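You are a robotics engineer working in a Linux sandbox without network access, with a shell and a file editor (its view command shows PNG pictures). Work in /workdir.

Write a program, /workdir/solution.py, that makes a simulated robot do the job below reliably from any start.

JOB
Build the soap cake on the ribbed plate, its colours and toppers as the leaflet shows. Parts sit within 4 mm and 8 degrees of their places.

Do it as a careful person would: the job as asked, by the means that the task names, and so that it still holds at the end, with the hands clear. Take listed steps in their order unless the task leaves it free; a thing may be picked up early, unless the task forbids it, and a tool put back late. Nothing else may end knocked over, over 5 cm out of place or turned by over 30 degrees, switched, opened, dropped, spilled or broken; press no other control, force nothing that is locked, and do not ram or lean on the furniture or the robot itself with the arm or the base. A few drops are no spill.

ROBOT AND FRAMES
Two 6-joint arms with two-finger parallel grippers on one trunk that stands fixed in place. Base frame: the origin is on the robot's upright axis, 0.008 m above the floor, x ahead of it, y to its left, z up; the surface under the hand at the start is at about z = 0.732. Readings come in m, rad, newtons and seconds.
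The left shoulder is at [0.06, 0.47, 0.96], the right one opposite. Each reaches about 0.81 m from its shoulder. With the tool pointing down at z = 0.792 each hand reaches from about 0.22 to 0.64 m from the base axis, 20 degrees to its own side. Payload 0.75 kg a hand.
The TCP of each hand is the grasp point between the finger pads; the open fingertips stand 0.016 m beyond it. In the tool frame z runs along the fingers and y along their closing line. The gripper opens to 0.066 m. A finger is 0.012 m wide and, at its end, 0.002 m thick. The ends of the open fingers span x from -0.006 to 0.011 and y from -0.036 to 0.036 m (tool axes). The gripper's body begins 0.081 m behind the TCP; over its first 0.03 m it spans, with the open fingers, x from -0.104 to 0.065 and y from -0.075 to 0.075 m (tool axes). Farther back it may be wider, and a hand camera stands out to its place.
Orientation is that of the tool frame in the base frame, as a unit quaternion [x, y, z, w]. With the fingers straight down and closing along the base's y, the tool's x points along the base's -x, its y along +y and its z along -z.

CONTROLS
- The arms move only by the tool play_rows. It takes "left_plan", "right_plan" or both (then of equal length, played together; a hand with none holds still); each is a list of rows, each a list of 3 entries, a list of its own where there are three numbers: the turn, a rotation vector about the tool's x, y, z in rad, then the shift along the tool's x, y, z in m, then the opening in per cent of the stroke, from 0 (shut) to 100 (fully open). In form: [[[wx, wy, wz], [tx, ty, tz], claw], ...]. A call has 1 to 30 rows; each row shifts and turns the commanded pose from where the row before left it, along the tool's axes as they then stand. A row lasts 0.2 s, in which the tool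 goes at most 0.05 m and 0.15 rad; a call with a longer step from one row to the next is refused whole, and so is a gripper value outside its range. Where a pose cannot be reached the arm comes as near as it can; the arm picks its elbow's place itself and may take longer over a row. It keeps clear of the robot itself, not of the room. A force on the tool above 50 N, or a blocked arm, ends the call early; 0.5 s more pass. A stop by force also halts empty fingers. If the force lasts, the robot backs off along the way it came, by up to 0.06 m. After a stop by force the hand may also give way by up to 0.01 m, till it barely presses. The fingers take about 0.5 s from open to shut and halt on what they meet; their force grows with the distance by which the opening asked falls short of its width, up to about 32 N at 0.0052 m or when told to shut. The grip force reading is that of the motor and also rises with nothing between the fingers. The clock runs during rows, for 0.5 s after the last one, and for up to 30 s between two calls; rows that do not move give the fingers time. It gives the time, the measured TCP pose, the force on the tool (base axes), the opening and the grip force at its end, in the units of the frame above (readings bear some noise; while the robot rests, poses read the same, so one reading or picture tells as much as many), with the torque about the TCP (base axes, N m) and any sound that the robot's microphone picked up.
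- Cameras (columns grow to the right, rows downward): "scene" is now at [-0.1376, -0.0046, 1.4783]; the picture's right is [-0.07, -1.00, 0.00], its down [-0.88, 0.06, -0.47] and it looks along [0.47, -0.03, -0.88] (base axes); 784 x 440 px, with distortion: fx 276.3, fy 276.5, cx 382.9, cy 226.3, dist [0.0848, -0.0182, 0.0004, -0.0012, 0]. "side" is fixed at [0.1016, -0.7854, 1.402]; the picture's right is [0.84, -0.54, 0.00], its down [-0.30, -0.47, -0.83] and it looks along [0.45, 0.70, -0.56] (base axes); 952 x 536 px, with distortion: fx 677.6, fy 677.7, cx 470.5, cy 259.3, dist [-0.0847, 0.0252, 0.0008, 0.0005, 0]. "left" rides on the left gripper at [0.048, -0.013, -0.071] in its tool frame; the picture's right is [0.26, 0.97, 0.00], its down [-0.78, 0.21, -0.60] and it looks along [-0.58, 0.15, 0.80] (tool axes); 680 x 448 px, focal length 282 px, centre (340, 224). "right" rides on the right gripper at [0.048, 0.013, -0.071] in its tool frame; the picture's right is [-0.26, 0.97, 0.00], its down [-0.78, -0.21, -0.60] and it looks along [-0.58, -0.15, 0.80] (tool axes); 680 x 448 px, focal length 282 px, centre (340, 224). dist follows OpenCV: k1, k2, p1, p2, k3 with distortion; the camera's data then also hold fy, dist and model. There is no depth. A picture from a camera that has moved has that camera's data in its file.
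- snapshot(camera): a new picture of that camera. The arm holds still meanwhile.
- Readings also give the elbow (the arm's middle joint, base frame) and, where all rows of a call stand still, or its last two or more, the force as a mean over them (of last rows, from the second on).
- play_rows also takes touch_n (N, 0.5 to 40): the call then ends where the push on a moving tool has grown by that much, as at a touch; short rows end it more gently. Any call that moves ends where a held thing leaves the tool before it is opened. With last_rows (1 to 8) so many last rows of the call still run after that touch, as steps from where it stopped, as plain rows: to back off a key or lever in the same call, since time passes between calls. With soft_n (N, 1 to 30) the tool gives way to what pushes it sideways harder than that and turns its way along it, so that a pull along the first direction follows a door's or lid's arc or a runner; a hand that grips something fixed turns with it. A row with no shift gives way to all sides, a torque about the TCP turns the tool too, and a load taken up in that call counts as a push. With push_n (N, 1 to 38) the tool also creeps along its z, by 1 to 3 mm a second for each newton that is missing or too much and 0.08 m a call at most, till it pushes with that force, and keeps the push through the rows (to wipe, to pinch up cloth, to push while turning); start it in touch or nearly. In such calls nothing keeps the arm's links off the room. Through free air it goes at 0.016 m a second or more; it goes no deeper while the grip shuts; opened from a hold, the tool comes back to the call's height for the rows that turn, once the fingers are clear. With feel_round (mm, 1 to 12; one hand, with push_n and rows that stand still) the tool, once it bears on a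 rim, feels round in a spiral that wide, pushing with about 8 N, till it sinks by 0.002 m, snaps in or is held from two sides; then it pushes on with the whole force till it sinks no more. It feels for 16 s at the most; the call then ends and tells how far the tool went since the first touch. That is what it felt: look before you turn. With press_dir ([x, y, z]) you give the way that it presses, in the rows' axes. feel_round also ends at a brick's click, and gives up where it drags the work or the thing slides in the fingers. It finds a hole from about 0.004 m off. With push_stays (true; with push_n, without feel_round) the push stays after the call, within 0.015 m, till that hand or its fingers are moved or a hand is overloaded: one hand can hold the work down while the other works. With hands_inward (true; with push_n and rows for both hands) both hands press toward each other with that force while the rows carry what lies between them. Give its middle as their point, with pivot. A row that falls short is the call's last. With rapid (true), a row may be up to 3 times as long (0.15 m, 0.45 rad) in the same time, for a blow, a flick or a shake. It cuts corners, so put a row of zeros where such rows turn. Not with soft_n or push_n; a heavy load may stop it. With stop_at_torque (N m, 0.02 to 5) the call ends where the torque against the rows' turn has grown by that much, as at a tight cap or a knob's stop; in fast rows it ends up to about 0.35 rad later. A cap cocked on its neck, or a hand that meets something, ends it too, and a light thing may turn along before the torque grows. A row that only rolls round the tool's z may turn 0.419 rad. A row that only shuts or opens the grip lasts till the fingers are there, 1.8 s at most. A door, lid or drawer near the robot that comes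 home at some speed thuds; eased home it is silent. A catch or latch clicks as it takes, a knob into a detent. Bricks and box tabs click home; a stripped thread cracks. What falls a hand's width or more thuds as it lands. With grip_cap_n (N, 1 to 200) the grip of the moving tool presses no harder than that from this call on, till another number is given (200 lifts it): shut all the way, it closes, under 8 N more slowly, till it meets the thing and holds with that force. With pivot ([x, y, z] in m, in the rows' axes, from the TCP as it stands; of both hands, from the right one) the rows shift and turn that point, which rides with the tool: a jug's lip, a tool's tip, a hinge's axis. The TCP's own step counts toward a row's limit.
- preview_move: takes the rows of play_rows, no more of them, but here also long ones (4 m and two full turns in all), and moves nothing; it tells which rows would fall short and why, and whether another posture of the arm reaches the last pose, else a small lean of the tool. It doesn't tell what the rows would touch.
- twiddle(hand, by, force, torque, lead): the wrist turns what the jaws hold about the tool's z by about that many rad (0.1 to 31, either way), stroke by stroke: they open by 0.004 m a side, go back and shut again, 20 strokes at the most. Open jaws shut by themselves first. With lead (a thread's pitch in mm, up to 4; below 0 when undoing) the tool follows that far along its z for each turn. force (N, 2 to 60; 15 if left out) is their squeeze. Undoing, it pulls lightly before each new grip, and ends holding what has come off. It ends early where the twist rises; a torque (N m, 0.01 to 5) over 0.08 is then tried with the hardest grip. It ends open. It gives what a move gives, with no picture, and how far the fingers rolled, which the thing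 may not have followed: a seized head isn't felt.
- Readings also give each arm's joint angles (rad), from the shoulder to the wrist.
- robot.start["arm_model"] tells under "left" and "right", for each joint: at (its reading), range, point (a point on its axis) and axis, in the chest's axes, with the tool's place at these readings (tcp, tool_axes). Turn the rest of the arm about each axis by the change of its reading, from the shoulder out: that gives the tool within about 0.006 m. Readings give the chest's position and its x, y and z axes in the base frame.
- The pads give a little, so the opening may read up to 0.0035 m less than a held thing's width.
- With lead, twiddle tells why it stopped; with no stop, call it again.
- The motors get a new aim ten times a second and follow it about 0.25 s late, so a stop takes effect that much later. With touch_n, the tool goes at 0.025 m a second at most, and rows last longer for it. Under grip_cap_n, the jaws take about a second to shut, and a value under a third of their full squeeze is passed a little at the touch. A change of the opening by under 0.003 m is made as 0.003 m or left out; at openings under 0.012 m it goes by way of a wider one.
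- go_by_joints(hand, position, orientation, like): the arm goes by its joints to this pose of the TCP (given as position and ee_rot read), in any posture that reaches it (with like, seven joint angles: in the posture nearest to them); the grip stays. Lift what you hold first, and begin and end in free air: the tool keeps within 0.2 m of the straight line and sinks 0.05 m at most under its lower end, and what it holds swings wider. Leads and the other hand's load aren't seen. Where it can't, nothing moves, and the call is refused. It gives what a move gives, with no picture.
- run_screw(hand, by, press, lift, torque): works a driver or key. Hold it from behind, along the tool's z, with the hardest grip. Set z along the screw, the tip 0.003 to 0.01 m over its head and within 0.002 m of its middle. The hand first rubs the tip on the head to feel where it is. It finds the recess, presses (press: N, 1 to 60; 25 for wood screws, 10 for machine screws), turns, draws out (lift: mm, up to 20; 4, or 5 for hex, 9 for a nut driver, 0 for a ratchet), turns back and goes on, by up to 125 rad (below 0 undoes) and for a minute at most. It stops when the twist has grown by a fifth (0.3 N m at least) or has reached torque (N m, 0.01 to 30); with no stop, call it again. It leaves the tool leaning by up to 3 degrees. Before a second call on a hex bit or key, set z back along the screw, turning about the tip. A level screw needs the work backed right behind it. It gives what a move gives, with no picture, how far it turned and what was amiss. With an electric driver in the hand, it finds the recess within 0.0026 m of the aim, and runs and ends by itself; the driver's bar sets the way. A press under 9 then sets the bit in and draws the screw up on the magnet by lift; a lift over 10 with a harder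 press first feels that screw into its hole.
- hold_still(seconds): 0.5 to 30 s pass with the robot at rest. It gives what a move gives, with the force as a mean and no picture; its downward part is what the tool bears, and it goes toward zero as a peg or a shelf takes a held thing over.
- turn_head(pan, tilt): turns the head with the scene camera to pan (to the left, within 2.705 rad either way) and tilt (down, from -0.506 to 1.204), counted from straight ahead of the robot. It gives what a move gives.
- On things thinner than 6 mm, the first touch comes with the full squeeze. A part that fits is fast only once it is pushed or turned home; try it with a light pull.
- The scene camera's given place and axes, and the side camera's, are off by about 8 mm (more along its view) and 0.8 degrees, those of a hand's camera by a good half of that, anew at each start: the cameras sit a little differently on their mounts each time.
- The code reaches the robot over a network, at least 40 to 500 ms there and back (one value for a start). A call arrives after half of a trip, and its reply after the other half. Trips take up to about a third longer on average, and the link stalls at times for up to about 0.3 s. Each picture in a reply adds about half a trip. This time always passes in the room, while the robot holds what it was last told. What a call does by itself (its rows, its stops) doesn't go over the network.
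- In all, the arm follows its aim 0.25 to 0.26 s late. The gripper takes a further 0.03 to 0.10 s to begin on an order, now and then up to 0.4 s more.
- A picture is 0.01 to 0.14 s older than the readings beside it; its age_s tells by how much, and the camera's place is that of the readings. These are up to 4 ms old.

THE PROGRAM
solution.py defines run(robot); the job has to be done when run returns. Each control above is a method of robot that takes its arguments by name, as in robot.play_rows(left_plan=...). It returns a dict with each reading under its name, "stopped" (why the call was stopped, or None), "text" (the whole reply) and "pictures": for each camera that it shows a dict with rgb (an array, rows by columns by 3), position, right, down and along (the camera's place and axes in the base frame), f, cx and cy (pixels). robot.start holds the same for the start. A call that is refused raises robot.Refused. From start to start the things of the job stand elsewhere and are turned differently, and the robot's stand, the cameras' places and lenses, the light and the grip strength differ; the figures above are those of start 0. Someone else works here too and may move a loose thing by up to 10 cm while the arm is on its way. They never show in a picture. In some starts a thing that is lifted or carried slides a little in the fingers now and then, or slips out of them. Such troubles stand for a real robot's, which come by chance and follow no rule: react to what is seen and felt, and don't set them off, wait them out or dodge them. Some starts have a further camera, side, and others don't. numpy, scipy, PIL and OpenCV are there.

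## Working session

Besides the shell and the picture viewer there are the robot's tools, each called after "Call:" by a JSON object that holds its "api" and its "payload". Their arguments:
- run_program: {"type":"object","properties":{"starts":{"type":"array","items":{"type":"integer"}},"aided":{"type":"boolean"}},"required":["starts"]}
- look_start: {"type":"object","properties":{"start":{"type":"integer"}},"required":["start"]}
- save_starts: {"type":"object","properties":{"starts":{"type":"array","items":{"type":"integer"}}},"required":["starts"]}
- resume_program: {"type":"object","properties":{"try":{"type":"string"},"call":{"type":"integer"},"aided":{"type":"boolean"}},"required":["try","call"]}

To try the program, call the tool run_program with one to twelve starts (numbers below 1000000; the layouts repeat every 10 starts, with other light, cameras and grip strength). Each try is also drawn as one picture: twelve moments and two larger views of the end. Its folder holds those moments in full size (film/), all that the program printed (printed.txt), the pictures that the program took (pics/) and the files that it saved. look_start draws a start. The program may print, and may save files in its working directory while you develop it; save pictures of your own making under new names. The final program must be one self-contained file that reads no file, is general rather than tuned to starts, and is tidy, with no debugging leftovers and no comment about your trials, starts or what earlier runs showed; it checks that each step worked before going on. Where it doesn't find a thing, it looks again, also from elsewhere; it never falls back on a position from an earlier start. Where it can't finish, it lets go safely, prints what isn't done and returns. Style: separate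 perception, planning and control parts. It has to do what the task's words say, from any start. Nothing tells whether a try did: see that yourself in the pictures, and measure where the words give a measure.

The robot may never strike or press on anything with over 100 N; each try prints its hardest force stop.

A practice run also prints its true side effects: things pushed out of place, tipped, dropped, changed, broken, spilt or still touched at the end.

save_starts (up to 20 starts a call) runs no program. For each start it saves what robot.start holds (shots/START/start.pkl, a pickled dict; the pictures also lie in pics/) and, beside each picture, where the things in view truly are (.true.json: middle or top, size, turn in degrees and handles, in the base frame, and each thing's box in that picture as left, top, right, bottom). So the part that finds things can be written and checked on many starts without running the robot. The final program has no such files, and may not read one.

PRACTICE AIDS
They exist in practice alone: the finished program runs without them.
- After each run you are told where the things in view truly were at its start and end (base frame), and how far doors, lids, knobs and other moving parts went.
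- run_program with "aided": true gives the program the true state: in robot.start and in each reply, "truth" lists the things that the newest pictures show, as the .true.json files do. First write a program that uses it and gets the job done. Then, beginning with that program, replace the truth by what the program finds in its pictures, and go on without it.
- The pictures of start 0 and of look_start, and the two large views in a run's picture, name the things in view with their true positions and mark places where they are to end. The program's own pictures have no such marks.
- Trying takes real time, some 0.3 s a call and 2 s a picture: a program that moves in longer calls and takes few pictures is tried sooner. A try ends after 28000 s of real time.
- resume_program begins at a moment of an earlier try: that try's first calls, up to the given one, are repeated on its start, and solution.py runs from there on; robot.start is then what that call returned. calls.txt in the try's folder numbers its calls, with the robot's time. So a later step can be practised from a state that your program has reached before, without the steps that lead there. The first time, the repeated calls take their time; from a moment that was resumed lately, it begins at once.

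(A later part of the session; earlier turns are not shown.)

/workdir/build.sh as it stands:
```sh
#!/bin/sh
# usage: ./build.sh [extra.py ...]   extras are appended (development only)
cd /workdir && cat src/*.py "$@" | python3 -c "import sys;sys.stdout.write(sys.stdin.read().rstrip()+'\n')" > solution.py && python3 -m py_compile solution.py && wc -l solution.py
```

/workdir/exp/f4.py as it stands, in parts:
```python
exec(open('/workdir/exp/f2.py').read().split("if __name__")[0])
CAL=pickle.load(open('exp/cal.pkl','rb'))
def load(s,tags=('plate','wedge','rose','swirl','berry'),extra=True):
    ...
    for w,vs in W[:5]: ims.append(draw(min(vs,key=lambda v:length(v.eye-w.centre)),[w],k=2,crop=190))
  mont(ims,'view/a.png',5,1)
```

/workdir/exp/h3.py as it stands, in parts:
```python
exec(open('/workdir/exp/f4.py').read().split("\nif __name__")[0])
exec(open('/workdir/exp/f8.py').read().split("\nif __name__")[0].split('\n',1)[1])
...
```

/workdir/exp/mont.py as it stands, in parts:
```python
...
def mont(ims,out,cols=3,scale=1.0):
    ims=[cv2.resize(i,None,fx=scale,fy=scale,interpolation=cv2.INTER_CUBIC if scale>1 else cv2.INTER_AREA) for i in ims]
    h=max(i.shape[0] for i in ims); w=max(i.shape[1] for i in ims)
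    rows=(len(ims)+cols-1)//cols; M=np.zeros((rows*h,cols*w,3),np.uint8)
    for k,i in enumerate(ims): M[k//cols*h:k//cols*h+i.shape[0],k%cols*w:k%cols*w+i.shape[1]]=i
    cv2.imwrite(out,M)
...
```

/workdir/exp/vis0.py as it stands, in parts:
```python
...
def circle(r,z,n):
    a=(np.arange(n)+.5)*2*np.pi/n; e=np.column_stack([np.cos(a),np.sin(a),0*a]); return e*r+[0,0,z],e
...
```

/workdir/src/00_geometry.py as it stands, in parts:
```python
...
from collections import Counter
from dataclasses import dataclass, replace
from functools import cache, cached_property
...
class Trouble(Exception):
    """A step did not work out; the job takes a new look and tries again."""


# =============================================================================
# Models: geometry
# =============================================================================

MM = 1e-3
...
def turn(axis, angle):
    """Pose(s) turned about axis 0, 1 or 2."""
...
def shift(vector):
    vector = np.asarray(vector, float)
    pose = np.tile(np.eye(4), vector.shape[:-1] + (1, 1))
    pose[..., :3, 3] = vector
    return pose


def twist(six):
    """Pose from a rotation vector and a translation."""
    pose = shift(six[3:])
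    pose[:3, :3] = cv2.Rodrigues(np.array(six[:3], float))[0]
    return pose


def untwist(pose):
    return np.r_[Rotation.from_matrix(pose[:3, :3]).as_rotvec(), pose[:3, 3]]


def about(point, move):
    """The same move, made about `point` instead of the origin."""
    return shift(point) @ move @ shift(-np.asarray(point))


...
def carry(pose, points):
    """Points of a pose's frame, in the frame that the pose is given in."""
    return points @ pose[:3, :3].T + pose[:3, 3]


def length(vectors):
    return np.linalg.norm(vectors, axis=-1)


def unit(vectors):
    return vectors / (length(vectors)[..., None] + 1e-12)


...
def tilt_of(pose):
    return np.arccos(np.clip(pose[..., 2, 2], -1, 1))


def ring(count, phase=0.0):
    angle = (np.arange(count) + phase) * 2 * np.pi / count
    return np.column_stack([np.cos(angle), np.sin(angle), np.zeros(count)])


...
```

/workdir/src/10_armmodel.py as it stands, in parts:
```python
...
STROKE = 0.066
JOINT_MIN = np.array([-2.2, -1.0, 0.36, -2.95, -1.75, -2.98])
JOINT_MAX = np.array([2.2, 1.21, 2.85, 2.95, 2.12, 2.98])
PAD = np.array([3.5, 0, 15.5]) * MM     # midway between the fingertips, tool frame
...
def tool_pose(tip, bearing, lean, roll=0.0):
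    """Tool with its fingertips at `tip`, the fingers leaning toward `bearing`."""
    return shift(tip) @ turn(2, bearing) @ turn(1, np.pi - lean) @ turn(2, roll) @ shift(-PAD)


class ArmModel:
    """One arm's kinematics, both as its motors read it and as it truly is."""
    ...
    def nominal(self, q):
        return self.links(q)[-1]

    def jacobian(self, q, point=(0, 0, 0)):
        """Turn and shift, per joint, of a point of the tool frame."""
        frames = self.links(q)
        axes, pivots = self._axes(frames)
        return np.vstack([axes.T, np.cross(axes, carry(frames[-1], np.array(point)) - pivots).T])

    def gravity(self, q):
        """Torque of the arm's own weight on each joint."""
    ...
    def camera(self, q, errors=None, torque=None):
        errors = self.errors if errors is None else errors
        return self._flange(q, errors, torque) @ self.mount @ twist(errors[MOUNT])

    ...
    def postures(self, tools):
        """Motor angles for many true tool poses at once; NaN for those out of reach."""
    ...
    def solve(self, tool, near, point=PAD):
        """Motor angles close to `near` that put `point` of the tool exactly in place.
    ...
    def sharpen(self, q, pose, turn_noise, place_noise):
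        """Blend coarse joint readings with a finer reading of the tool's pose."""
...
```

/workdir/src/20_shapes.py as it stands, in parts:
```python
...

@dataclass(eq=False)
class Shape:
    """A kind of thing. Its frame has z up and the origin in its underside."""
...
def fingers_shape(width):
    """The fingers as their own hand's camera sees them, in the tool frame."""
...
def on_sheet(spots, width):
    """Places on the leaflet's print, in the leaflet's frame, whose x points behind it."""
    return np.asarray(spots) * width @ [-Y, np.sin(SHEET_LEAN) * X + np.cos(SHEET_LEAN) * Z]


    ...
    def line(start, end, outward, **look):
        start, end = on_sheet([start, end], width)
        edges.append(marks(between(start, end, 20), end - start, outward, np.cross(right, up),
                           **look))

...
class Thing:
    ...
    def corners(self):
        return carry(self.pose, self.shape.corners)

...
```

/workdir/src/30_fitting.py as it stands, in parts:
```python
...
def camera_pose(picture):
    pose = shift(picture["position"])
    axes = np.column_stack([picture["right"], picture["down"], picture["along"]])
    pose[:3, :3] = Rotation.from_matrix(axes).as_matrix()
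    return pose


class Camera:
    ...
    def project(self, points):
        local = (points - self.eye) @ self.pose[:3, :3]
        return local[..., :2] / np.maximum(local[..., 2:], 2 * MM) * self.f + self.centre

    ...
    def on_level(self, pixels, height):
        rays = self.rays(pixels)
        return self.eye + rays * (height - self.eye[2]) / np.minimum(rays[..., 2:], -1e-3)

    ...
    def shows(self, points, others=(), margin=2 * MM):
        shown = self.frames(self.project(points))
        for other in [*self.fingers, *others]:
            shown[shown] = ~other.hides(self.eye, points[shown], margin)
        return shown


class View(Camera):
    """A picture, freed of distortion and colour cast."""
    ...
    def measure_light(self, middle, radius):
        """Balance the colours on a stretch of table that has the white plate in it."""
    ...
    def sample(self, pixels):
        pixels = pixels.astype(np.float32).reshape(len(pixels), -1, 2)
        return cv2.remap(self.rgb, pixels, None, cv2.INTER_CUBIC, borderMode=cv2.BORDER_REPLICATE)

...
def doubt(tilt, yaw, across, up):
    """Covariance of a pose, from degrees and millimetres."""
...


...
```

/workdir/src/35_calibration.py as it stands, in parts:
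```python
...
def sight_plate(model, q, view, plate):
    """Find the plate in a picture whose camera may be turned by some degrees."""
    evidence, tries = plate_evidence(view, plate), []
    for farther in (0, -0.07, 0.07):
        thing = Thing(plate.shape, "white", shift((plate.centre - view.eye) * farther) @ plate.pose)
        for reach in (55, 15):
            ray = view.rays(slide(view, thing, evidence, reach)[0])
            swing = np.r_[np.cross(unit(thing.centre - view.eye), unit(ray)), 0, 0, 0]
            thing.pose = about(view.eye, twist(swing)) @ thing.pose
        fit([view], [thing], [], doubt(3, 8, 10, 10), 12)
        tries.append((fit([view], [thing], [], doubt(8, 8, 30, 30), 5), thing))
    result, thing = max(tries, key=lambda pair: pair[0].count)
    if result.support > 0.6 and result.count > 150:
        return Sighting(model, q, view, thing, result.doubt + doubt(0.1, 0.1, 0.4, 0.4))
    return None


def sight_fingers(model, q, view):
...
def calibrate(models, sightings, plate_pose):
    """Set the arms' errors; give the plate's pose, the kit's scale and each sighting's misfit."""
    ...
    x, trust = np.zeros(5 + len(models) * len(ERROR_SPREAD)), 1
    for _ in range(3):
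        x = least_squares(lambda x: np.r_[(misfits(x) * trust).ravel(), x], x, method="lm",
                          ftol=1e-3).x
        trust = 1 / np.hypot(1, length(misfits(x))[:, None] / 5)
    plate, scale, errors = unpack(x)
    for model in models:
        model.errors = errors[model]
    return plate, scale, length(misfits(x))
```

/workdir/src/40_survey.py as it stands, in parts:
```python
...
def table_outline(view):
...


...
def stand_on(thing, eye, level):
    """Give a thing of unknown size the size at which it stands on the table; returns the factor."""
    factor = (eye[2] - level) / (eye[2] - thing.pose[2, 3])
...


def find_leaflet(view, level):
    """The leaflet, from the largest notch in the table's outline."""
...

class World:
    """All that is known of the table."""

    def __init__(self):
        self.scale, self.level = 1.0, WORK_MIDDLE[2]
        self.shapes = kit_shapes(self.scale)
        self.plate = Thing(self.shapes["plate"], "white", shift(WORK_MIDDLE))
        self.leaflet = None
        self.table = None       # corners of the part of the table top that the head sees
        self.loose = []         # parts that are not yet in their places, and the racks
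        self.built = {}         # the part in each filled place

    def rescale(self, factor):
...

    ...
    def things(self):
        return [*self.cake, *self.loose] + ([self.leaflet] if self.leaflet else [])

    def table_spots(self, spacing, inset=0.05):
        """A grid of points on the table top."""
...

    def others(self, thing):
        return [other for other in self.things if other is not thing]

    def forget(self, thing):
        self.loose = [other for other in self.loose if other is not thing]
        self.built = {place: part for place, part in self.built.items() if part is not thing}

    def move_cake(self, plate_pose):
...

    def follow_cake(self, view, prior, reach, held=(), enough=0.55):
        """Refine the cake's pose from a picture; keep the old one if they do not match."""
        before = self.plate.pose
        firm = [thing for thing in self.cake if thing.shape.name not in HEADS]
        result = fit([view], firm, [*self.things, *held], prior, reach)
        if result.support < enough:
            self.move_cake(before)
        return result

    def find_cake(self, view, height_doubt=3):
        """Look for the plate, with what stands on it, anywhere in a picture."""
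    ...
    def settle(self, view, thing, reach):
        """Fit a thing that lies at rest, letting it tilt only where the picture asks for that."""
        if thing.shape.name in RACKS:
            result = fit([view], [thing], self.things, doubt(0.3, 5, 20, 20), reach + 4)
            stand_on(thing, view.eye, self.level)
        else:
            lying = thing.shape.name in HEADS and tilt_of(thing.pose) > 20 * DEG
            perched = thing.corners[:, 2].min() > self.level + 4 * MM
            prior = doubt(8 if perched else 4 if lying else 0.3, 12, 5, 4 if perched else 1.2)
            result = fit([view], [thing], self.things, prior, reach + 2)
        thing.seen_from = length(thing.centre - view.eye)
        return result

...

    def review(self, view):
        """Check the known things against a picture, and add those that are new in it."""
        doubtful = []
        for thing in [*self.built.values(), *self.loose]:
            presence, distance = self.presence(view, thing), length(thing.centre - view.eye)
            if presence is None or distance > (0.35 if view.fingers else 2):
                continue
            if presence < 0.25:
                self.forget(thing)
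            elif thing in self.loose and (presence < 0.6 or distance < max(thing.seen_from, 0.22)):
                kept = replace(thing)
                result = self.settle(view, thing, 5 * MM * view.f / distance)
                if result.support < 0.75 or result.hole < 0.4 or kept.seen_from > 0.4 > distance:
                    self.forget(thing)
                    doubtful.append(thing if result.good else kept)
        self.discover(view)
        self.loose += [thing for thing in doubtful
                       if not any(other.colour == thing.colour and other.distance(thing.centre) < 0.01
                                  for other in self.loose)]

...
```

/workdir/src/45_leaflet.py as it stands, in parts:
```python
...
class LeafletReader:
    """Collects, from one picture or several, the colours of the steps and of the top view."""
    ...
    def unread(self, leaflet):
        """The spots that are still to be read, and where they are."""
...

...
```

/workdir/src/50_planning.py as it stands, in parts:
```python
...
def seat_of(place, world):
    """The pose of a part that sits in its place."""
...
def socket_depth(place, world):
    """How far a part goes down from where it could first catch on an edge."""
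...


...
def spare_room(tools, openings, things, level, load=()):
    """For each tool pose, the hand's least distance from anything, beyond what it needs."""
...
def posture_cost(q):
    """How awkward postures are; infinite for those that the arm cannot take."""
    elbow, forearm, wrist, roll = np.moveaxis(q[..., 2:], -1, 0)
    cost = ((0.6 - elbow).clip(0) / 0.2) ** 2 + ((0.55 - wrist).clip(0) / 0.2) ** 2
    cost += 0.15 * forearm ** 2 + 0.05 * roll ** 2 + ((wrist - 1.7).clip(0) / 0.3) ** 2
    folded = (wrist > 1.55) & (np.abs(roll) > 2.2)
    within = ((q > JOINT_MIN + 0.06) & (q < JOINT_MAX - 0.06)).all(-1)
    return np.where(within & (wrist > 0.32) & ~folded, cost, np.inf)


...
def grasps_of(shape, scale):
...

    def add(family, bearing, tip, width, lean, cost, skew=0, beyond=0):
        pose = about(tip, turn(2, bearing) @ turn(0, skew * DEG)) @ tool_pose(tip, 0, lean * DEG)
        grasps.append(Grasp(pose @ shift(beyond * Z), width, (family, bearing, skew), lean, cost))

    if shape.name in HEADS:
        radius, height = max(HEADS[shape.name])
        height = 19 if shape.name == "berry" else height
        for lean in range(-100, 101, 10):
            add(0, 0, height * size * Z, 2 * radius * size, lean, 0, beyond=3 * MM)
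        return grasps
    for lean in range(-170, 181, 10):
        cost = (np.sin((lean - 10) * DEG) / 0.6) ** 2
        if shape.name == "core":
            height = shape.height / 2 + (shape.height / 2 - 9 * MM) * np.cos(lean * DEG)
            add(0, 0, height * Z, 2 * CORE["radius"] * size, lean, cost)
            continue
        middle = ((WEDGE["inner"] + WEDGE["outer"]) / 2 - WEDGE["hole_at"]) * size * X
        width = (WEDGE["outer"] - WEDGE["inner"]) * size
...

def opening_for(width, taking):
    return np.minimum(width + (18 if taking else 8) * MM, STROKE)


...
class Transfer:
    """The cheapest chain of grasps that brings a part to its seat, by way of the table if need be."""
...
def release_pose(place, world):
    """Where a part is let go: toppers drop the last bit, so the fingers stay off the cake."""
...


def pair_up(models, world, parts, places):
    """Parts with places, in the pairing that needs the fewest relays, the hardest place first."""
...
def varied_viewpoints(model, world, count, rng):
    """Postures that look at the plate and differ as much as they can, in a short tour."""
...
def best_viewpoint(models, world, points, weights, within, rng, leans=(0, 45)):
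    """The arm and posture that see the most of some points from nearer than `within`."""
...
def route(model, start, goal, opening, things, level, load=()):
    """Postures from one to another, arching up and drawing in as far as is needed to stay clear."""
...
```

```bash
cd /workdir && mkdir -p bak && cp -r src bak/src_a && cat > src/60_control.py <<'E'
# =============================================================================
# Control: moving the arms and the head
# =============================================================================

class Lag:
    """Learns how far beyond its goal each joint has to be commanded.

    That is the sum of a drifting offset, a share of the joint's load, and its friction.
    """
    NOISE = np.array([1.7, 3.5, 3, 3, 3, 3]) * 1e-3

    def __init__(self):
        self.terms = np.transpose([[0, -7, 0, 0, 0, 0], [0, -2, -2, 0, 0, 0],
                                   [1.5, 15, 5, 1, 1, 1]]) * 1e-3
        spread = np.transpose([[4, 6, 5, 4, 4, 4], [0, 1, 1.5, 0, 0, 0], [1, 4, 3, 1, 1, 1]]) * 1e-3
        self.doubt = spread[:, :, None] ** 2 * np.eye(3)

    def predict(self, torque, way):
        return self.terms[:, 0] + self.terms[:, 1] * torque + self.terms[:, 2] * way

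    def learn(self, torque, way, lag, travelled):
        self.doubt[:, 0, 0] += 0.0007 ** 2 + 0.003 ** 2 * travelled
        causes = np.column_stack([np.ones(6), torque, way])
        spread = np.einsum("jab,jb->ja", self.doubt, causes)
        gain = spread * ((np.abs(way) == 1) / ((spread * causes).sum(1) + self.NOISE ** 2))[:, None]
        self.terms += gain * (lag - self.predict(torque, way)).clip(-0.02, 0.02)[:, None]
        self.doubt -= gain[:, :, None] * spread[:, None]


class Arm:
    """One arm. Its poses are true ones; it works out what the motors have to be told."""

    def __init__(self, robot, side):
        self.robot, self.side = robot, side
        self.model, self.lag = ArmModel(side, robot.start), Lag()
        self.light = None                   # how its camera sees colours
        self.load = self.in_hand = None     # the held part, and its pose in the tool frame
        self.opening = STROKE
        self.read(robot.start)
        self.command, self.in_step, self.parked = self.q, False, False

    def read(self, reply):
        position, quaternion, joints, self.width = (
            reply[f"{self.side}_{name}"] for name in ("position", "ee_rot", "joint angles", "grip_width"))
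        pose = shift(position)
        pose[:3, :3] = Rotation.from_quat(quaternion).as_matrix()
        self.update(self.model.sharpen(np.delete(joints, 2) * self.model.signs, pose, 2e-3, 3e-4))

    def update(self, q):
        self.q, self.tool = q, self.model.tool(q)
        if self.load:
            self.load.pose = self.tool @ self.in_hand

    def look(self):
        picture = self.robot.snapshot(camera=self.side)["pictures"][self.side]
        self.update(self.model.sharpen(self.q, camera_pose(picture) @ inv(self.model.mount), 3e-4, 1e-4))
        fingers = Thing(fingers_shape(self.width), "white", self.tool)
        return View(picture, self.model.camera(self.q), self.light, fingers)

    def play(self, commands, **options):
        rows, claw = [], float(np.clip(100 * self.opening / STROKE, 0, 100))
        for command in np.clip(commands, JOINT_MIN, JOINT_MAX):
            stride = length((self.model.nominal(command) - self.model.nominal(self.command))[:3, 3])
            count = int(max(stride / 0.035, np.abs(command - self.command).sum() / 0.145)) + 2
            poses = np.array([self.model.nominal(q) for q in np.linspace(self.command, command, count)])
            steps = [untwist(step).tolist() for step in inv(poses[:-1]) @ poses[1:]]
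            rows += [[step[:3], step[3:], claw] for step in steps]
            self.command = command
        self.parked = False
        for first in range(0, len(rows), 30):
            reply = self.robot.play_rows(**{f"{self.side}_plan": rows[first:first + 30]}, **options)
            self.read(reply)
            if reply["stopped"]:
                self.command = self.q + self.lag.predict(self.model.gravity(self.q), 0)
                self.in_step = False
                raise Trouble(f"the {self.side} arm was stopped: {reply['stopped']}")

    def get_in_step(self):
        """Rows are relative, so the commanded pose has to be set anew once it is in doubt."""
        pose = self.model.nominal(self.command)
        with suppress(self.robot.Refused):
            reply = self.robot.go_by_joints(
                hand=self.side, position=pose[:3, 3].tolist(),
                orientation=Rotation.from_matrix(pose[:3, :3]).as_quat().tolist(),
                like=np.insert(self.command * self.model.signs, 2, 0).tolist())
            self.read(reply)
            self.in_step = not reply["stopped"]

    def follow(self, path, free=True):
        """Go through some postures; `free` tells that the hand touches nothing at the end."""
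        start, way, commands = self.q, np.zeros(6), []
        for before, q in zip([start, *path], path):
            way, torque = np.clip(way + (q - before) / 0.001, -1, 1), self.model.gravity(q)
            commands.append(q + self.lag.predict(torque, way))
        self.play(commands)
        if free:
            self.lag.learn(torque, way, self.command - self.q, length(self.q - start))
            self.in_step &= np.abs(self.q - path[-1]).max() < 0.03

    def line_to(self, tool, point=PAD):
        """Postures that take a point of the tool along a straight line."""
        swing = untwist(inv(self.tool) @ tool) * [1, 1, 1, 0, 0, 0]
        way = carry(tool, point) - carry(self.tool, point)
        path = [self.q]
        for share in np.linspace(0, 1, int(length(way) / (8 * MM) + length(swing) / 0.1) + 2)[1:]:
            pose = shift(share * way) @ self.tool @ about(point, twist(share * swing))
            path.append(self.model.solve(pose, path[-1], point))
        return path[1:]

    def glide(self, tool, point=PAD, free=True):
        self.follow(self.line_to(tool, point), free)

    def align(self, tool, point, tolerance, tries=5):
        """Glide, and correct till the point is in place; gives what it still misses by."""
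        for _ in range(tries):
            self.glide(tool, point)
            miss = carry(self.tool, point) - carry(tool, point)
            if length(miss * [1, 1, 0.4]) < tolerance:
                break
        return miss

    def rise(self, height):
        self.glide(shift(height * Z) @ self.tool)

    def grip(self):
        """Shut the fingers gently, then firmly."""
        self.opening = 0
        for force in (6, 20):
            self.play([self.command], grip_cap_n=force)

    def release(self):
        self.load, self.opening = None, opening_for(self.width, taking=False)
        self.play([self.command])


class Body:
    """Both arms and the head. One arm works at a time, and the other waits aside."""

    def __init__(self, robot, world):
        self.robot, self.world = robot, world
        self.arms = {side: Arm(robot, side) for side in ("left", "right")}
        self.models = [arm.model for arm in self.arms.values()]
        self.head_error = np.eye(4)

    def move(self, arm, q):
        load = carry(arm.in_hand, arm.load.shape.corners) if arm.load else ()
        arm.follow(route(arm.model, arm.q, q, max(arm.width, arm.opening),
                         self.world.others(arm.load), self.world.level, load))
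        if not arm.in_step:
            arm.get_in_step()

    def park(self, but=None):
        for arm in self.arms.values():
            if arm is not but and not arm.parked:
                self.move(arm, arm.model.postures(tool_pose([0.25, 0.62 * arm.model.outward, 0.98], 0, 0)))
                arm.parked = True

    def travel(self, arm, q):
        self.park(but=arm)
        self.move(arm, q)

    def look_from(self, side, q):
        self.travel(self.arms[side], q)
        return self.arms[side].look()

    def overview(self, pan=0.0, tilt=0.85):
        """The head camera's view of the table, with both arms out of the way."""
        self.park()
        self.robot.turn_head(pan=pan, tilt=tilt)
        picture = self.robot.snapshot(camera="scene")["pictures"]["scene"]
        view = View(picture, camera_pose(picture) @ self.head_error)
        view.measure_light(self.world.plate.centre, 0.26)
        return view


E
cat > src/70_scouting.py <<'E'
# =============================================================================
# Control: looking round
# =============================================================================

GAZES = [(0.0, 0.85), (0.15, 0.95), (-0.15, 0.75), (0.0, 1.05), (0.3, 0.8), (-0.3, 0.9)]


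class Scout:
    """Moves the cameras to find out what the job needs to know."""

    def __init__(self, body):
        self.body, self.world = body, body.world
        self.rng = np.random.default_rng(0)

    def get_bearings(self):
        """Find plate and leaflet, calibrate the arms on the plate, and take stock of the table."""
        for gaze in GAZES:
            if self.find_landmarks(self.body.overview(*gaze)) and self.calibrate_cameras(gaze):
                return
        raise Trouble("the plate and the leaflet were not found")

    def find_landmarks(self, view):
        world = self.world
        world.leaflet = find_leaflet(view, world.level)
        if not (world.leaflet and world.find_cake(view, height_doubt=25)):
            return False
        world.rescale(stand_on(world.plate, view.eye, world.level))
        return True

    def sight_plate_all_round(self, arm):
        plate, sightings = self.world.plate, []
        for q in varied_viewpoints(arm.model, self.world, 10, self.rng):
            view = self.body.look_from(arm.side, q)
            with suppress(Trouble):
                view.measure_light(plate.centre, 0.2)
                sightings.append(sight_plate(arm.model, arm.q, view, plate))
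        return list(filter(None, sightings))

    def calibrate_cameras(self, gaze):
        """Tells whether it worked; it does not if the plate was moved meanwhile."""
        body, world = self.body, self.world
        rough, sightings = world.plate.pose, []
        for arm in body.arms.values():
            own = self.sight_plate_all_round(arm)
            if len(own) < 7:
                return False
            arm.light = np.median([sighting.view.light for sighting in own], axis=0)
            sightings += own
        view = body.overview(*gaze)
        if not world.find_cake(view) or length((world.plate.pose - rough)[:2, 3]) > 5 * MM:
            return False
        pose = calibrate(body.models, sightings, rough)[0]
        sightings += filter(None, [sight_fingers(each.model, each.q, each.view) for each in sightings[::3]])
        pose, factor, misfits = calibrate(body.models, sightings, pose)
        error = aim_error(view, world.plate.pose[:3, 3], pose[:3, 3], factor)
        body.head_error, view.pose = body.head_error @ error, view.pose @ error
        world.rescale(factor)
        world.plate.pose, world.level = pose, pose[2, 3]
        world.leaflet = find_leaflet(view, world.level) or world.leaflet
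        world.table = view.on_level(table_outline(view), world.level)
        world.review(view)
        return np.percentile(misfits, 75) < 6

    def read_leaflet(self):
        """The steps of the leaflet, each as the places that it fills."""
        reader = LeafletReader()
        for _ in range(20):
            points = reader.unread(self.world.leaflet)[1]
            viewpoint = best_viewpoint(self.body.models, self.world, points, np.ones(len(points)),
                                       0.42, self.rng, leans=(15, 60))
            if viewpoint:
                reader.read(self.body.look_from(*viewpoint), self.world)
            if not reader.unread(self.world.leaflet)[0]:
                if reader.steps():
                    return reader.steps()
                reader = LeafletReader()
        raise Trouble("the leaflet could not be read")

    def survey(self):
        """A new look at the whole table, after something was not as expected."""
        for gaze in GAZES:
            view = self.body.overview(*gaze)
            if self.world.find_cake(view):
                self.world.review(view)
                return view
        raise Trouble("the plate is not to be seen")

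    def search(self, kind):
        """Look for a part with the head, then with the hands, first where the head cannot see."""
        world, overview = self.world, self.survey()
        spots = world.table_spots(0.025, inset=-0.06) + 0.015 * Z
        spots = spots[(PLATFORM.distance(spots) > 0.01) & (world.leaflet.distance(spots) > 0)]
        weights = np.where(overview.shows(spots, world.things, 12 * MM), 1.0, 3.0)
        for _ in range(16):
            if world.parts(kind):
                return
            viewpoint = best_viewpoint(self.body.models, world, spots, weights, 0.33, self.rng)
            if viewpoint:
                view = self.body.look_from(*viewpoint)
                world.review(view)
                weights[view.shows(spots, world.things, 0) & (length(spots - view.eye) < 0.33)] *= 0.1
        if not world.parts(kind):
            raise Trouble("no {} {} is to be found".format(*kind))


E
cat > src/75_handling.py <<'E'
# =============================================================================
# Control: taking parts and putting them in place
# =============================================================================

def backed(tool, distance):
    """A tool pose drawn back and up, so that its camera still sees where it was."""
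    return shift(distance * unit(Z - tool[:3, 2])) @ tool


class Handler:
    """Takes and places parts, and checks each move with the hand's camera."""

    def __init__(self, body):
        self.body, self.world = body, body.world
        self.shunned = []       # postures in which something has gone wrong

    @contextmanager
    def trying(self, stand):
        try:
            yield self.body.arms[stand.side]
        except Trouble:
            self.shunned.append((stand.side, stand.q))
            raise

    def transfer(self, part, place):
        seat = release_pose(place, self.world) if place else None
        return Transfer(self.body.models, self.world, part, seat, self.shunned)

    def hover(self, arm, tool, near):
        self.body.travel(arm, arm.model.solve(tool, near))
        return arm.look()

    def take(self, part, place):
        """Take a part so that it can go on to its place; with no place, just to move it away."""
        for _ in range(4):
            stand = self.transfer(part, place).take()
            if stand is None:
                raise Blocked(part, place)
            with self.trying(stand) as arm:
                arm.opening = opening_for(stand.grasp.width, taking=True)
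                expected, view = part.pose, self.hover(arm, backed(stand.tool, 0.065), stand.q)
                part = self.world.find_again(view, part)
                move = least_move(part.shape, expected, part.pose)
                change = untwist(inv(stand.tool) @ move @ stand.tool)
                if length(change[:3]) < 8 * DEG and length(change[3:]) < 6 * MM:
                    self.close_in(arm, part, move @ stand.tool, view)
                    return self.lift(arm, part, stand.grasp.width)
        raise Trouble(f"the {part.shape.name} seems to lie differently at each look")

    def close_in(self, arm, part, tool, view):
        """Bring the open fingers round a part, looking at it again on the way."""
        views, top = [view], part.corners[:, 2].max()
        above = (top + 5 * MM - carry(tool, PAD)[2]) / unit(Z - tool[:3, 2])[2]
        for distance in (above, 0):
            arm.align(backed(tool, distance), PAD, 2 * MM, tries=3)
            views.append(arm.look())
            before = part.pose
            if not fit(views, [part], self.world.things, rest_doubt(part, self.world.level, 3), 6).good:
                raise Trouble(f"the {part.shape.name} is no longer where it was")
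            tool = least_move(part.shape, before, part.pose) @ tool
        if length(arm.align(tool, PAD, 1.0 * MM)) > 4.5 * MM:
            raise Trouble(f"the fingers do not get round the {part.shape.name}")

    def lift(self, arm, part, width):
        arm.grip()
        if abs(arm.width + 2 * MM - width) > 6 * MM:
            raise Trouble(f"the fingers did not close on the {part.shape.name} as planned")
        arm.load, arm.in_hand = part, centred(part.shape, inv(arm.tool) @ part.pose)
        self.world.forget(part)
        self.world.held = [part]
        arm.rise(0.055)
        self.check_load(arm, arm.look())

    def check_load(self, arm, view):
        """Measure how the part sits in the fingers."""
        if not find_in_hand(view, arm.load, arm.tool, self.world.things):
            raise Trouble(f"the {arm.load.shape.name} is not in the fingers as it was")
        arm.in_hand = inv(arm.tool) @ arm.load.pose

    def deliver(self, arm, place):
        """Bring the held part to its place, or to a spot from which it can be taken better."""
        stand, final = self.transfer(arm.load, place).put(arm.side, arm.in_hand)
        if stand is None:
            stand, final = self.transfer(arm.load, None).put(arm.side, arm.in_hand)
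        if stand is None:
            raise Trouble(f"there is no room to set the {arm.load.shape.name} down")
        with self.trying(stand):
            if final:
                self.insert(arm, stand, place)
            else:
                self.set_down(arm, stand)

    def let_go(self, arm):
        self.world.held = []
        arm.release()
        arm.glide(backed(arm.tool, 0.06))
        return arm.look()

    def set_down(self, arm, stand):
        part, world = arm.load, self.world
        pose = stand.tool @ inv(stand.grasp.pose)

        def over_table(height):
            tool = holding(part.shape, pose, arm.in_hand, stand.tool)
            lowest = carry(tool @ arm.in_hand, part.shape.corners)[:, 2].min()
            return shift((world.level + height - lowest) * Z) @ tool

        view = self.hover(arm, backed(over_table(0), 0.07), stand.q)
        self.check_load(arm, view)
        world.review(view)
        if spare_room(over_table(2 * MM)[None], opening_for(arm.width, taking=False), world.others(part),
                      world.level - 3 * MM, carry(arm.in_hand, part.shape.corners)) < -MM:
            raise Trouble("the spot is not free")
        arm.align(over_table(0.05), PAD, 3 * MM)
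        arm.align(over_table(5 * MM), PAD, 1.5 * MM)
        arm.glide(over_table(-2 * MM), free=False)
        view = self.let_go(arm)
        part.pose, part.seen_from = at_rest(part.shape, part.pose, world.level), np.inf
        world.loose.append(part)
        world.review(view)

    def watch_cake(self, arm, view=None):
        """Measure the cake, and the held part, from where the hand is."""
        view = view or arm.look()
        if arm.load:
            self.check_load(arm, view)
        if not self.world.follow_cake(view, doubt(0.3, 1, 2, 2), 8).good:
            raise Trouble("the cake is not where it was")
        return view

    def insert(self, arm, stand, place):
        part, world = arm.load, self.world
        lip = socket_depth(place, world)

        def over_seat(height):
            pose = shift(height * Z) @ seat_of(place, world)
            return holding(part.shape, pose, arm.in_hand, stand.tool), arm.in_hand[:3, 3]

        top = max(thing.corners[:, 2].max() for thing in world.cake)
        clear = max(top - seat_of(place, world)[2, 3], lip) + 12 * MM
        world.level_cake()
        self.watch_cake(arm, self.hover(arm, backed(over_seat(clear)[0], 0.02), stand.q))
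        arm.align(*over_seat(clear), 1.5 * MM)
        arm.align(*over_seat(lip + 5 * MM), 1.5 * MM)
        for attempt in range(5):
            self.watch_cake(arm)
            arm.align(*over_seat(lip + 3 * MM), 0.8 * MM)
            self.work_in(arm, over_seat, lip, (1.2 + 0.4 * attempt) * MM)
            arm.glide(*over_seat(3 * MM if place.name in HEADS else -MM), free=False)
            self.watch_cake(arm)
            if (part.pose - seat_of(place, world))[2, 3] < 0.6 * lip:
                return self.confirm(arm, self.let_go(arm), part, place)
            arm.glide(*over_seat(lip + 6 * MM))
        raise Trouble(f"{place} does not go in")

    def work_in(self, arm, over_seat, lip, radius):
        """Lower the part past the socket's lip in small circles, so that it finds its way in."""
        upper, point = over_seat(lip + 1.5 * MM)
        ends = [arm.model.solve(tool, arm.q, point) for tool in (upper, over_seat(lip - 3 * MM)[0])]
        share = np.linspace(0, 1, 28)
        circles = ring(7)[np.arange(28) % 7] * radius * np.minimum(1, 4 * (1 - share))[:, None]
        nimble = np.array([1, 0, 0.3, 1, 1, 0])
        rates = np.linalg.pinv(arm.model.jacobian(arm.q, point)[3:] * nimble, 0.05) * nimble[:, None]
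        arm.follow(np.linspace(*ends, len(share)) + circles @ rates.T, free=False)

    def confirm(self, arm, view, part, place):
        """Count a part as built in only if the picture shows it in its place."""
        world = self.world
        part.pose = seat_of(place, world)
        world.loose.append(part)
        self.watch_cake(arm, view)
        if not is_seated(view, part, seat_of(place, world), world):
            world.forget(part)
            world.review(view)
            raise Trouble(f"{place} does not sit right")
        world.forget(part)
        world.built[place] = part

    def get_clear(self):
        """After trouble: open empty hands, and take them up from the work."""
        for arm in self.body.arms.values():
            if arm.load and arm.width < 5 * MM:
                arm.load, self.world.held = None, []
            if not arm.load and arm.opening == 0:
                arm.release()
            height = carry(arm.tool, PAD)[2] - self.world.level
            if height < 0.13:
                arm.rise(0.14 - height)


E
cat > src/80_job.py <<'E'
# =============================================================================
# The job
# =============================================================================

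TRIES_PER_PLACE = 14


class Job:
    """Goes through the leaflet's steps, always starting from what the cameras have shown."""

    def __init__(self, robot):
        self.world = World()
        self.body = Body(robot, self.world)
        self.scout, self.handler = Scout(self.body), Handler(self.body)
        self.steps = []
        self.tries = Counter()

    def open_places(self):
        """The unfilled places of the first step that is not finished."""
        for step in self.steps:
            places = [place for place in step if place not in self.world.built]
            if places:
                return places
        return []

    def advance(self, places):
        """Move one part: into a place, or a stage nearer to one."""
        world, place = self.world, places[0]
        if not world.held:
            if not world.parts(place.kind):
                self.scout.search(place.kind)
            part, place = pair_up(self.body.models, world, world.parts(place.kind), places)[0]
            self.goal = place
            self.handler.take(part, place)
        arm = next(arm for arm in self.body.arms.values() if arm.load)
        self.handler.deliver(arm, self.goal)

    def build(self):
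        troubled = False
        while places := self.open_places():
            self.tries[tuple(places)] += 1
            if self.tries[tuple(places)] > TRIES_PER_PLACE:
                raise Trouble(f"{places[0]} could not be put in")
            try:
                if troubled:
                    self.handler.get_clear()
                    self.scout.survey()
                else:
                    self.advance(places)
                troubled = False
            except Trouble as trouble:
                print(f"Trying again: {trouble}.")
                troubled = True

    def run(self):
        try:
            for arm in self.body.arms.values():
                arm.get_in_step()
            self.scout.get_bearings()
            self.steps = self.scout.read_leaflet()
            self.build()
            print("The cake is built.")
        except Trouble as trouble:
            print(f"Not finished: {trouble}.")
        self.handler.get_clear()
        self.body.park()


def run(robot):
    Job(robot).run()


E
python3 - <<'E'
import sys; sys.path.insert(0,'exp'); from ed import sub
sub('00','from dataclasses','from contextlib import contextmanager, suppress\nfrom dataclasses',
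'''tries again."""

''','''tries again."""


class Blocked(Trouble):
    """There is no way to bring a part to a place."""

''')
sub('10','JOINT_MIN = np.array([-2.2, -1.0, 0.36, -2.95, -1.75, -2.98])','JOINT_MIN = np.array([-2.2, -1.0, 0.36, -2.95, 0.22, -2.98])',
'[2.2, 1.21, 2.85','[2.2, 1.218, 2.85')
sub('20','''@dataclass(eq=False)
class Thing:''','''def least_move(shape, start, end):
    """The move that takes a shape from one pose to another, with no needless spin if it is round."""
    if shape.period:
        return end @ inv(start)
    return shift(end[:3, 3]) @ swing(start[:3, 2], end[:3, 2]) @ shift(-start[:3, 3])


def at_rest(shape, pose, level):
    """The pose into which a shape settles on a level surface."""
    down = min((pose[:3, :3] @ side for side in shape.undersides), key=lambda side: side[2])
    if shape.period or pose[2, 2] > 0.9:
        pose = about(carry(pose, shape.centre), swing(down, -Z)) @ pose
    return shift((level - carry(pose, shape.corners)[:, 2].min()) * Z) @ pose


def centred(shape, in_hand):
    """The pose in the tool frame into which closing fingers push a shape."""
    across = carry(in_hand, shape.corners)[:, 1]
    return shift(-(across.min() + across.max()) / 2 * Y) @ in_hand


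@dataclass(eq=False)
class Thing:''')
sub('00','''def about(point''','''def swing(start, end):
    """The least turn that takes one direction into another."""
    axis = np.cross(start, end)
    return twist(np.r_[unit(axis) * np.arctan2(length(axis), start @ end), 0, 0, 0])


def about(point''')
sub('35','''            swing = np.r_[np.cross(unit(thing.centre - view.eye), unit(ray)), 0, 0, 0]
            thing.pose = about(view.eye, twist(swing)) @ thing.pose
''','''            thing.pose = about(view.eye, swing(thing.centre - view.eye, ray)) @ thing.pose
''','''    return plate, scale, length(misfits(x))
''','''    return plate, scale, length(misfits(x))


def aim_error(view, seen, true, factor):
    """Correction of a camera's pose, from a point that truly lies `factor` times as far as seen."""
    seen, true = carry(inv(view.pose), np.array([seen, true]))
    return shift(true) @ swing(seen, true) @ shift(-seen * factor)
''')
sub('60','''        swing = untwist(inv(self.tool) @ tool) * [1, 1, 1, 0, 0, 0]''','''        spin = untwist(inv(self.tool) @ tool) * [1, 1, 1, 0, 0, 0]''','length(swing)','length(spin)','share * swing','share * spin')
sub('40','''        self.built = {} ''','''        self.held = []          # the part in a hand, if there is one
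        self.built = {} ''','[*self.cake, *self.loose] +','[*self.cake, *self.loose, *self.held] +',
'''    def forget(self''','''    def parts(self, kind):
        return [thing for thing in self.loose if thing.kind == kind]

    def forget(self''',
'''    def follow_cake(self, view, prior, reach, held=(), enough=0.55):''','''    def level_cake(self):
        self.move_cake(at_rest(self.plate.shape, self.plate.pose, self.level))

    def follow_cake(self, view, prior, reach, enough=0.55):''','[*self.things, *held]','self.things',
'''            lying = thing.shape.name in HEADS and tilt_of(thing.pose) > 20 * DEG
            perched = thing.corners[:, 2].min() > self.level + 4 * MM
            prior = doubt(8 if perched else 4 if lying else 0.3, 12, 5, 4 if perched else 1.2)
            result = fit([view], [thing], self.things, prior, reach + 2)
''','''            result = fit([view], [thing], self.things, rest_doubt(thing, self.level, 1.2), reach + 2)
''','''class World:''','''def rest_doubt(thing, level, height):
    """How far off the pose of a part at rest may be."""
    lying = thing.shape.name in HEADS and tilt_of(thing.pose) > 20 * DEG
    perched = thing.corners[:, 2].min() > level + 4 * MM
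    return doubt(8 if perched else 4 if lying else 0.3, 12, 5, 4 if perched else height)


def find_in_hand(view, part, tool, others):
    """Fit a held part, which may have slid or swung between the fingers; tells if it is there."""
    axes = np.kron(np.eye(2), tool[:3, :3])
    prior = axes @ np.diag([1.5 * DEG, 3 * DEG, 2 * DEG, 1 * MM, 1 * MM, 1 * MM]) ** 2 @ axes.T
    expected, tries = part.pose, []
    for drop, angle in product((0, 5, 11), (0, -15, 15, -35, 35)):
        swung = tool @ about(PAD, turn(1, angle * DEG)) @ inv(tool)
        part.pose = swung @ shift(-drop * MM * Z) @ expected
        result = fit([view], [part], others, prior, 9)
        tries.append((result.closeness * result.good, part.pose))
        if result.support > 0.8 and len(tries) == 1:
            break
    closeness, pose = max(tries, key=lambda pair: pair[0])
    part.pose = pose if closeness else expected
    return closeness > 0


def is_seated(view, part, seat, world):
    """Whether a picture shows a part in its seat, well within what the job allows."""
    part.pose = seat
    if not fit([view], [part], world.things, doubt(3, 3, 2, 2), 8).good:
        return False
    miss = untwist(inv(seat) @ least_move(part.shape, seat, part.pose) @ seat)
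    return length(miss[3:]) < 3 * MM and length(miss[:3]) < (7 if part.shape.name in HEADS else 4) * DEG


class World:''','''    def review(self, view):''','''    def find_again(self, view, part):
        """A part as a close look shows it, judged afresh."""
        self.forget(part)
        self.review(view)
        found = [thing for thing in self.parts(part.kind) if length(thing.centre - part.centre) < 0.04]
        if not found:
            raise Trouble(f"the {part.shape.name} is not where it was seen")
        return min(found, key=lambda thing: length(thing.centre - part.centre))

    def review(self, view):''')
sub('50','''    within = ((q > JOINT_MIN + 0.06) & (q < JOINT_MAX - 0.06)).all(-1)
    return np.where(within & (wrist > 0.32) & ~folded, cost, np.inf)
''','''    cost += ((shoulder - 1.13).clip(0) / 0.04) ** 2
    margin = np.array([0.06, 0, 0.06, 0.06, 0.04, 0.06])
    within = ((q > JOINT_MIN + margin) & (q < JOINT_MAX - margin)).all(-1)
    return np.where(within & ~folded, cost, np.inf)
''','elbow, forearm, wrist, roll = np.moveaxis(q[..., 2:], -1, 0)','shoulder, elbow, forearm, wrist, roll = np.moveaxis(q[..., 1:], -1, 0)',
'''        for lean in range(-100, 101, 10):
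            add(0, 0, height * size * Z, 2 * radius * size, lean, 0, beyond=3 * MM)
''','''        for lean in (*range(-100, 101, 10), 45):
            add(0, 0, height * size * Z, 2 * radius * size, lean, 0, beyond=3 * MM)
        for lean, short in product((45, 48, 51), (0.1, 0.25, 0.4)):     # at the end of the reach
            add(1, 0, height * size * Z, 2 * radius * size, lean, 10 + 30 * short,
                beyond=-short * radius * size)
''','''def opening_for(''','''def holding(shape, pose, in_hand, like):
    """The tool pose, as much like another as it can be, that holds a shape in a pose."""
    return least_move(shape, like @ in_hand, pose) @ like


def opening_for(''')
E
./build.sh
```

```text
2217 solution.py
```

```bash
cd /workdir && cat > exp/h5.py <<'E'
exec(open('/workdir/exp/f4.py').read().split("\nif __name__")[0])
ims=[]
for s in (0,3,7):
    V,K,plate,T,sv=load(s)
    w=World(); w.rescale(CAL[s]['scale']); w.plate.pose=plate.pose; w.level=plate.pose[2,3]
    w.leaflet=find_leaflet(sv,w.level); P=w.plate.pose; w.find_cake(sv,25); sv.pose=sv.pose@aim_error(sv,w.plate.pose[:3,3],P[:3,3],1); w.plate.pose=P
    w.leaflet=find_leaflet(sv,w.level); w.review(sv); L0=w.leaflet.pose; best=None
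    for i,v in enumerate(V):
        r=LeafletReader(); w.leaflet.pose=L0; n=v.shows(r.unread(w.leaflet)[1],w.others(w.leaflet)).sum()
        if n<30: continue
        r.read(v,w); st_=r.steps(); print(s,i,v.tag,n,len(r.tints),round(length(w.leaflet.centre-v.eye),2),((w.leaflet.pose-L0)[:3,3]*1e3).round(),st_ and [(p[0].colour,[x.slot for x in p]) for p in st_])
        if len(r.tints):
            W=np.ptp(w.leaflet.shape.corners[:,1]); g=np.stack(np.meshgrid(np.linspace(-.5,.5,600),np.linspace(SHEET_HEIGHT,0,424)),-1)
            tex=v.sample(v.project(carry(w.leaflet.pose,on_sheet(g,W)))).clip(0,255).astype(np.uint8)[:,:,::-1].copy(); cv2.imwrite(f'view/tex{s}_{i}.png',tex)
            for p in r.spots.values(): cv2.circle(tex,(int((p[0]+.5)*600),int((SHEET_HEIGHT-p[1])*600)),1,(0,0,0),-1)
            cv2.putText(tex,f'{s} {i}',(300,25),0,.8,(0,0,255),2); ims.append(tex)
mont(ims[:9],'view/a.png',3,1)
E
python3 exp/h5.py
```

```text
0 0 plate 37 0 0.42 [0. 0. 0.] None
0 1 plate 32 32 0.35 [ 0.  0. -4.] None
0 4 plate 33 20 0.34 [ -7. -12.   2.] None
0 5 plate 32 0 0.32 [0. 0. 0.] None
0 13 plate 34 34 0.39 [ 5. -0. -6.] None
0 15 plate 34 0 0.42 [0. 0. 0.] None
0 17 plate 40 0 0.41 [0. 0. 0.] None
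0 20 plate 30 33 0.36 [-7. -8.  3.] None
0 26 rose 32 0 0.41 [0. 0. 0.] None
0 37 berry 32 0 0.64 [0. 0. 0.] None
0 48 swirl 30 0 0.57 [0. 0. 0.] None
0 52 plate 39 0 0.42 [0. 0. 0.] None
0 55 plate 32 32 0.34 [ 5.  5. -6.] None
0 69 plate 40 0 0.4 [0. 0. 0.] None
0 70 plate 34 34 0.33 [ 1.  0. -3.] None
0 71 plate 32 19 0.26 [-5. -3. -2.] None
0 73 plate 36 0 0.44 [0. 0. 0.] None
0 94 leaf 31 25 0.21 [-6.  6.  2.] None
0 95 leaf 37 36 0.22 [-0.  3. -5.] None
0 96 leaf 35 20 0.25 [ 2.  3. -5.] None
0 102 plate 33 22 0.28 [-1.  2. -4.] None
0 110 part 37 35 0.31 [ 3.  6. -5.] None
0 114 part 35 0 0.41 [0. 0. 0.] None
3 0 plate 33 35 0.4 [-4. -2.  3.] None
3 1 plate 32 0 0.34 [0. 0. 0.] None
3 4 plate 38 0 0.42 [0. 0. 0.] None
3 8 plate 32 32 0.33 [ 3.  2. -3.] None
3 9 plate 34 30 0.39 [-0.  0.  1.] None
3 11 plate 33 10 0.36 [ 2. -1.  1.] None
3 19 plate 32 0 0.29 [0. 0. 0.] None
3 22 plate 40 0 0.43 [0. 0. 0.] None
3 23 plate 32 32 0.28 [-8.  3.  4.] None
3 25 plate 34 33 0.39 [ 1.  5. -2.] None
3 32 plate 32 32 0.3 [-7.  1.  4.] None
3 38 plate 30 10 0.36 [4. 0. 1.] None
3 39 plate 33 33 0.29 [-4.  2.  3.] None
3 41 plate 34 30 0.44 [-4. -1.  2.] None
3 42 plate 40 0 0.47 [0. 0. 0.] None
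7 9 plate 32 32 0.39 [-4.  3.  3.] None
7 16 plate 30 0 0.39 [0. 0. 0.] None
7 17 plate 34 0 0.5 [0. 0. 0.] None
7 18 plate 32 32 0.34 [-8. -6.  6.] None
7 20 plate 30 8 0.42 [ 5.  2. -1.] None
7 22 plate 34 35 0.43 [ 5.  7. -2.] None
7 23 plate 30 30 0.44 [-0.  6.  1.] None
7 24 plate 32 25 0.4 [ 4.  1. -3.] None
7 25 plate 35 35 0.47 [-1.  5.  0.] None
7 38 plate 36 0 0.5 [0. 0. 0.] None
```

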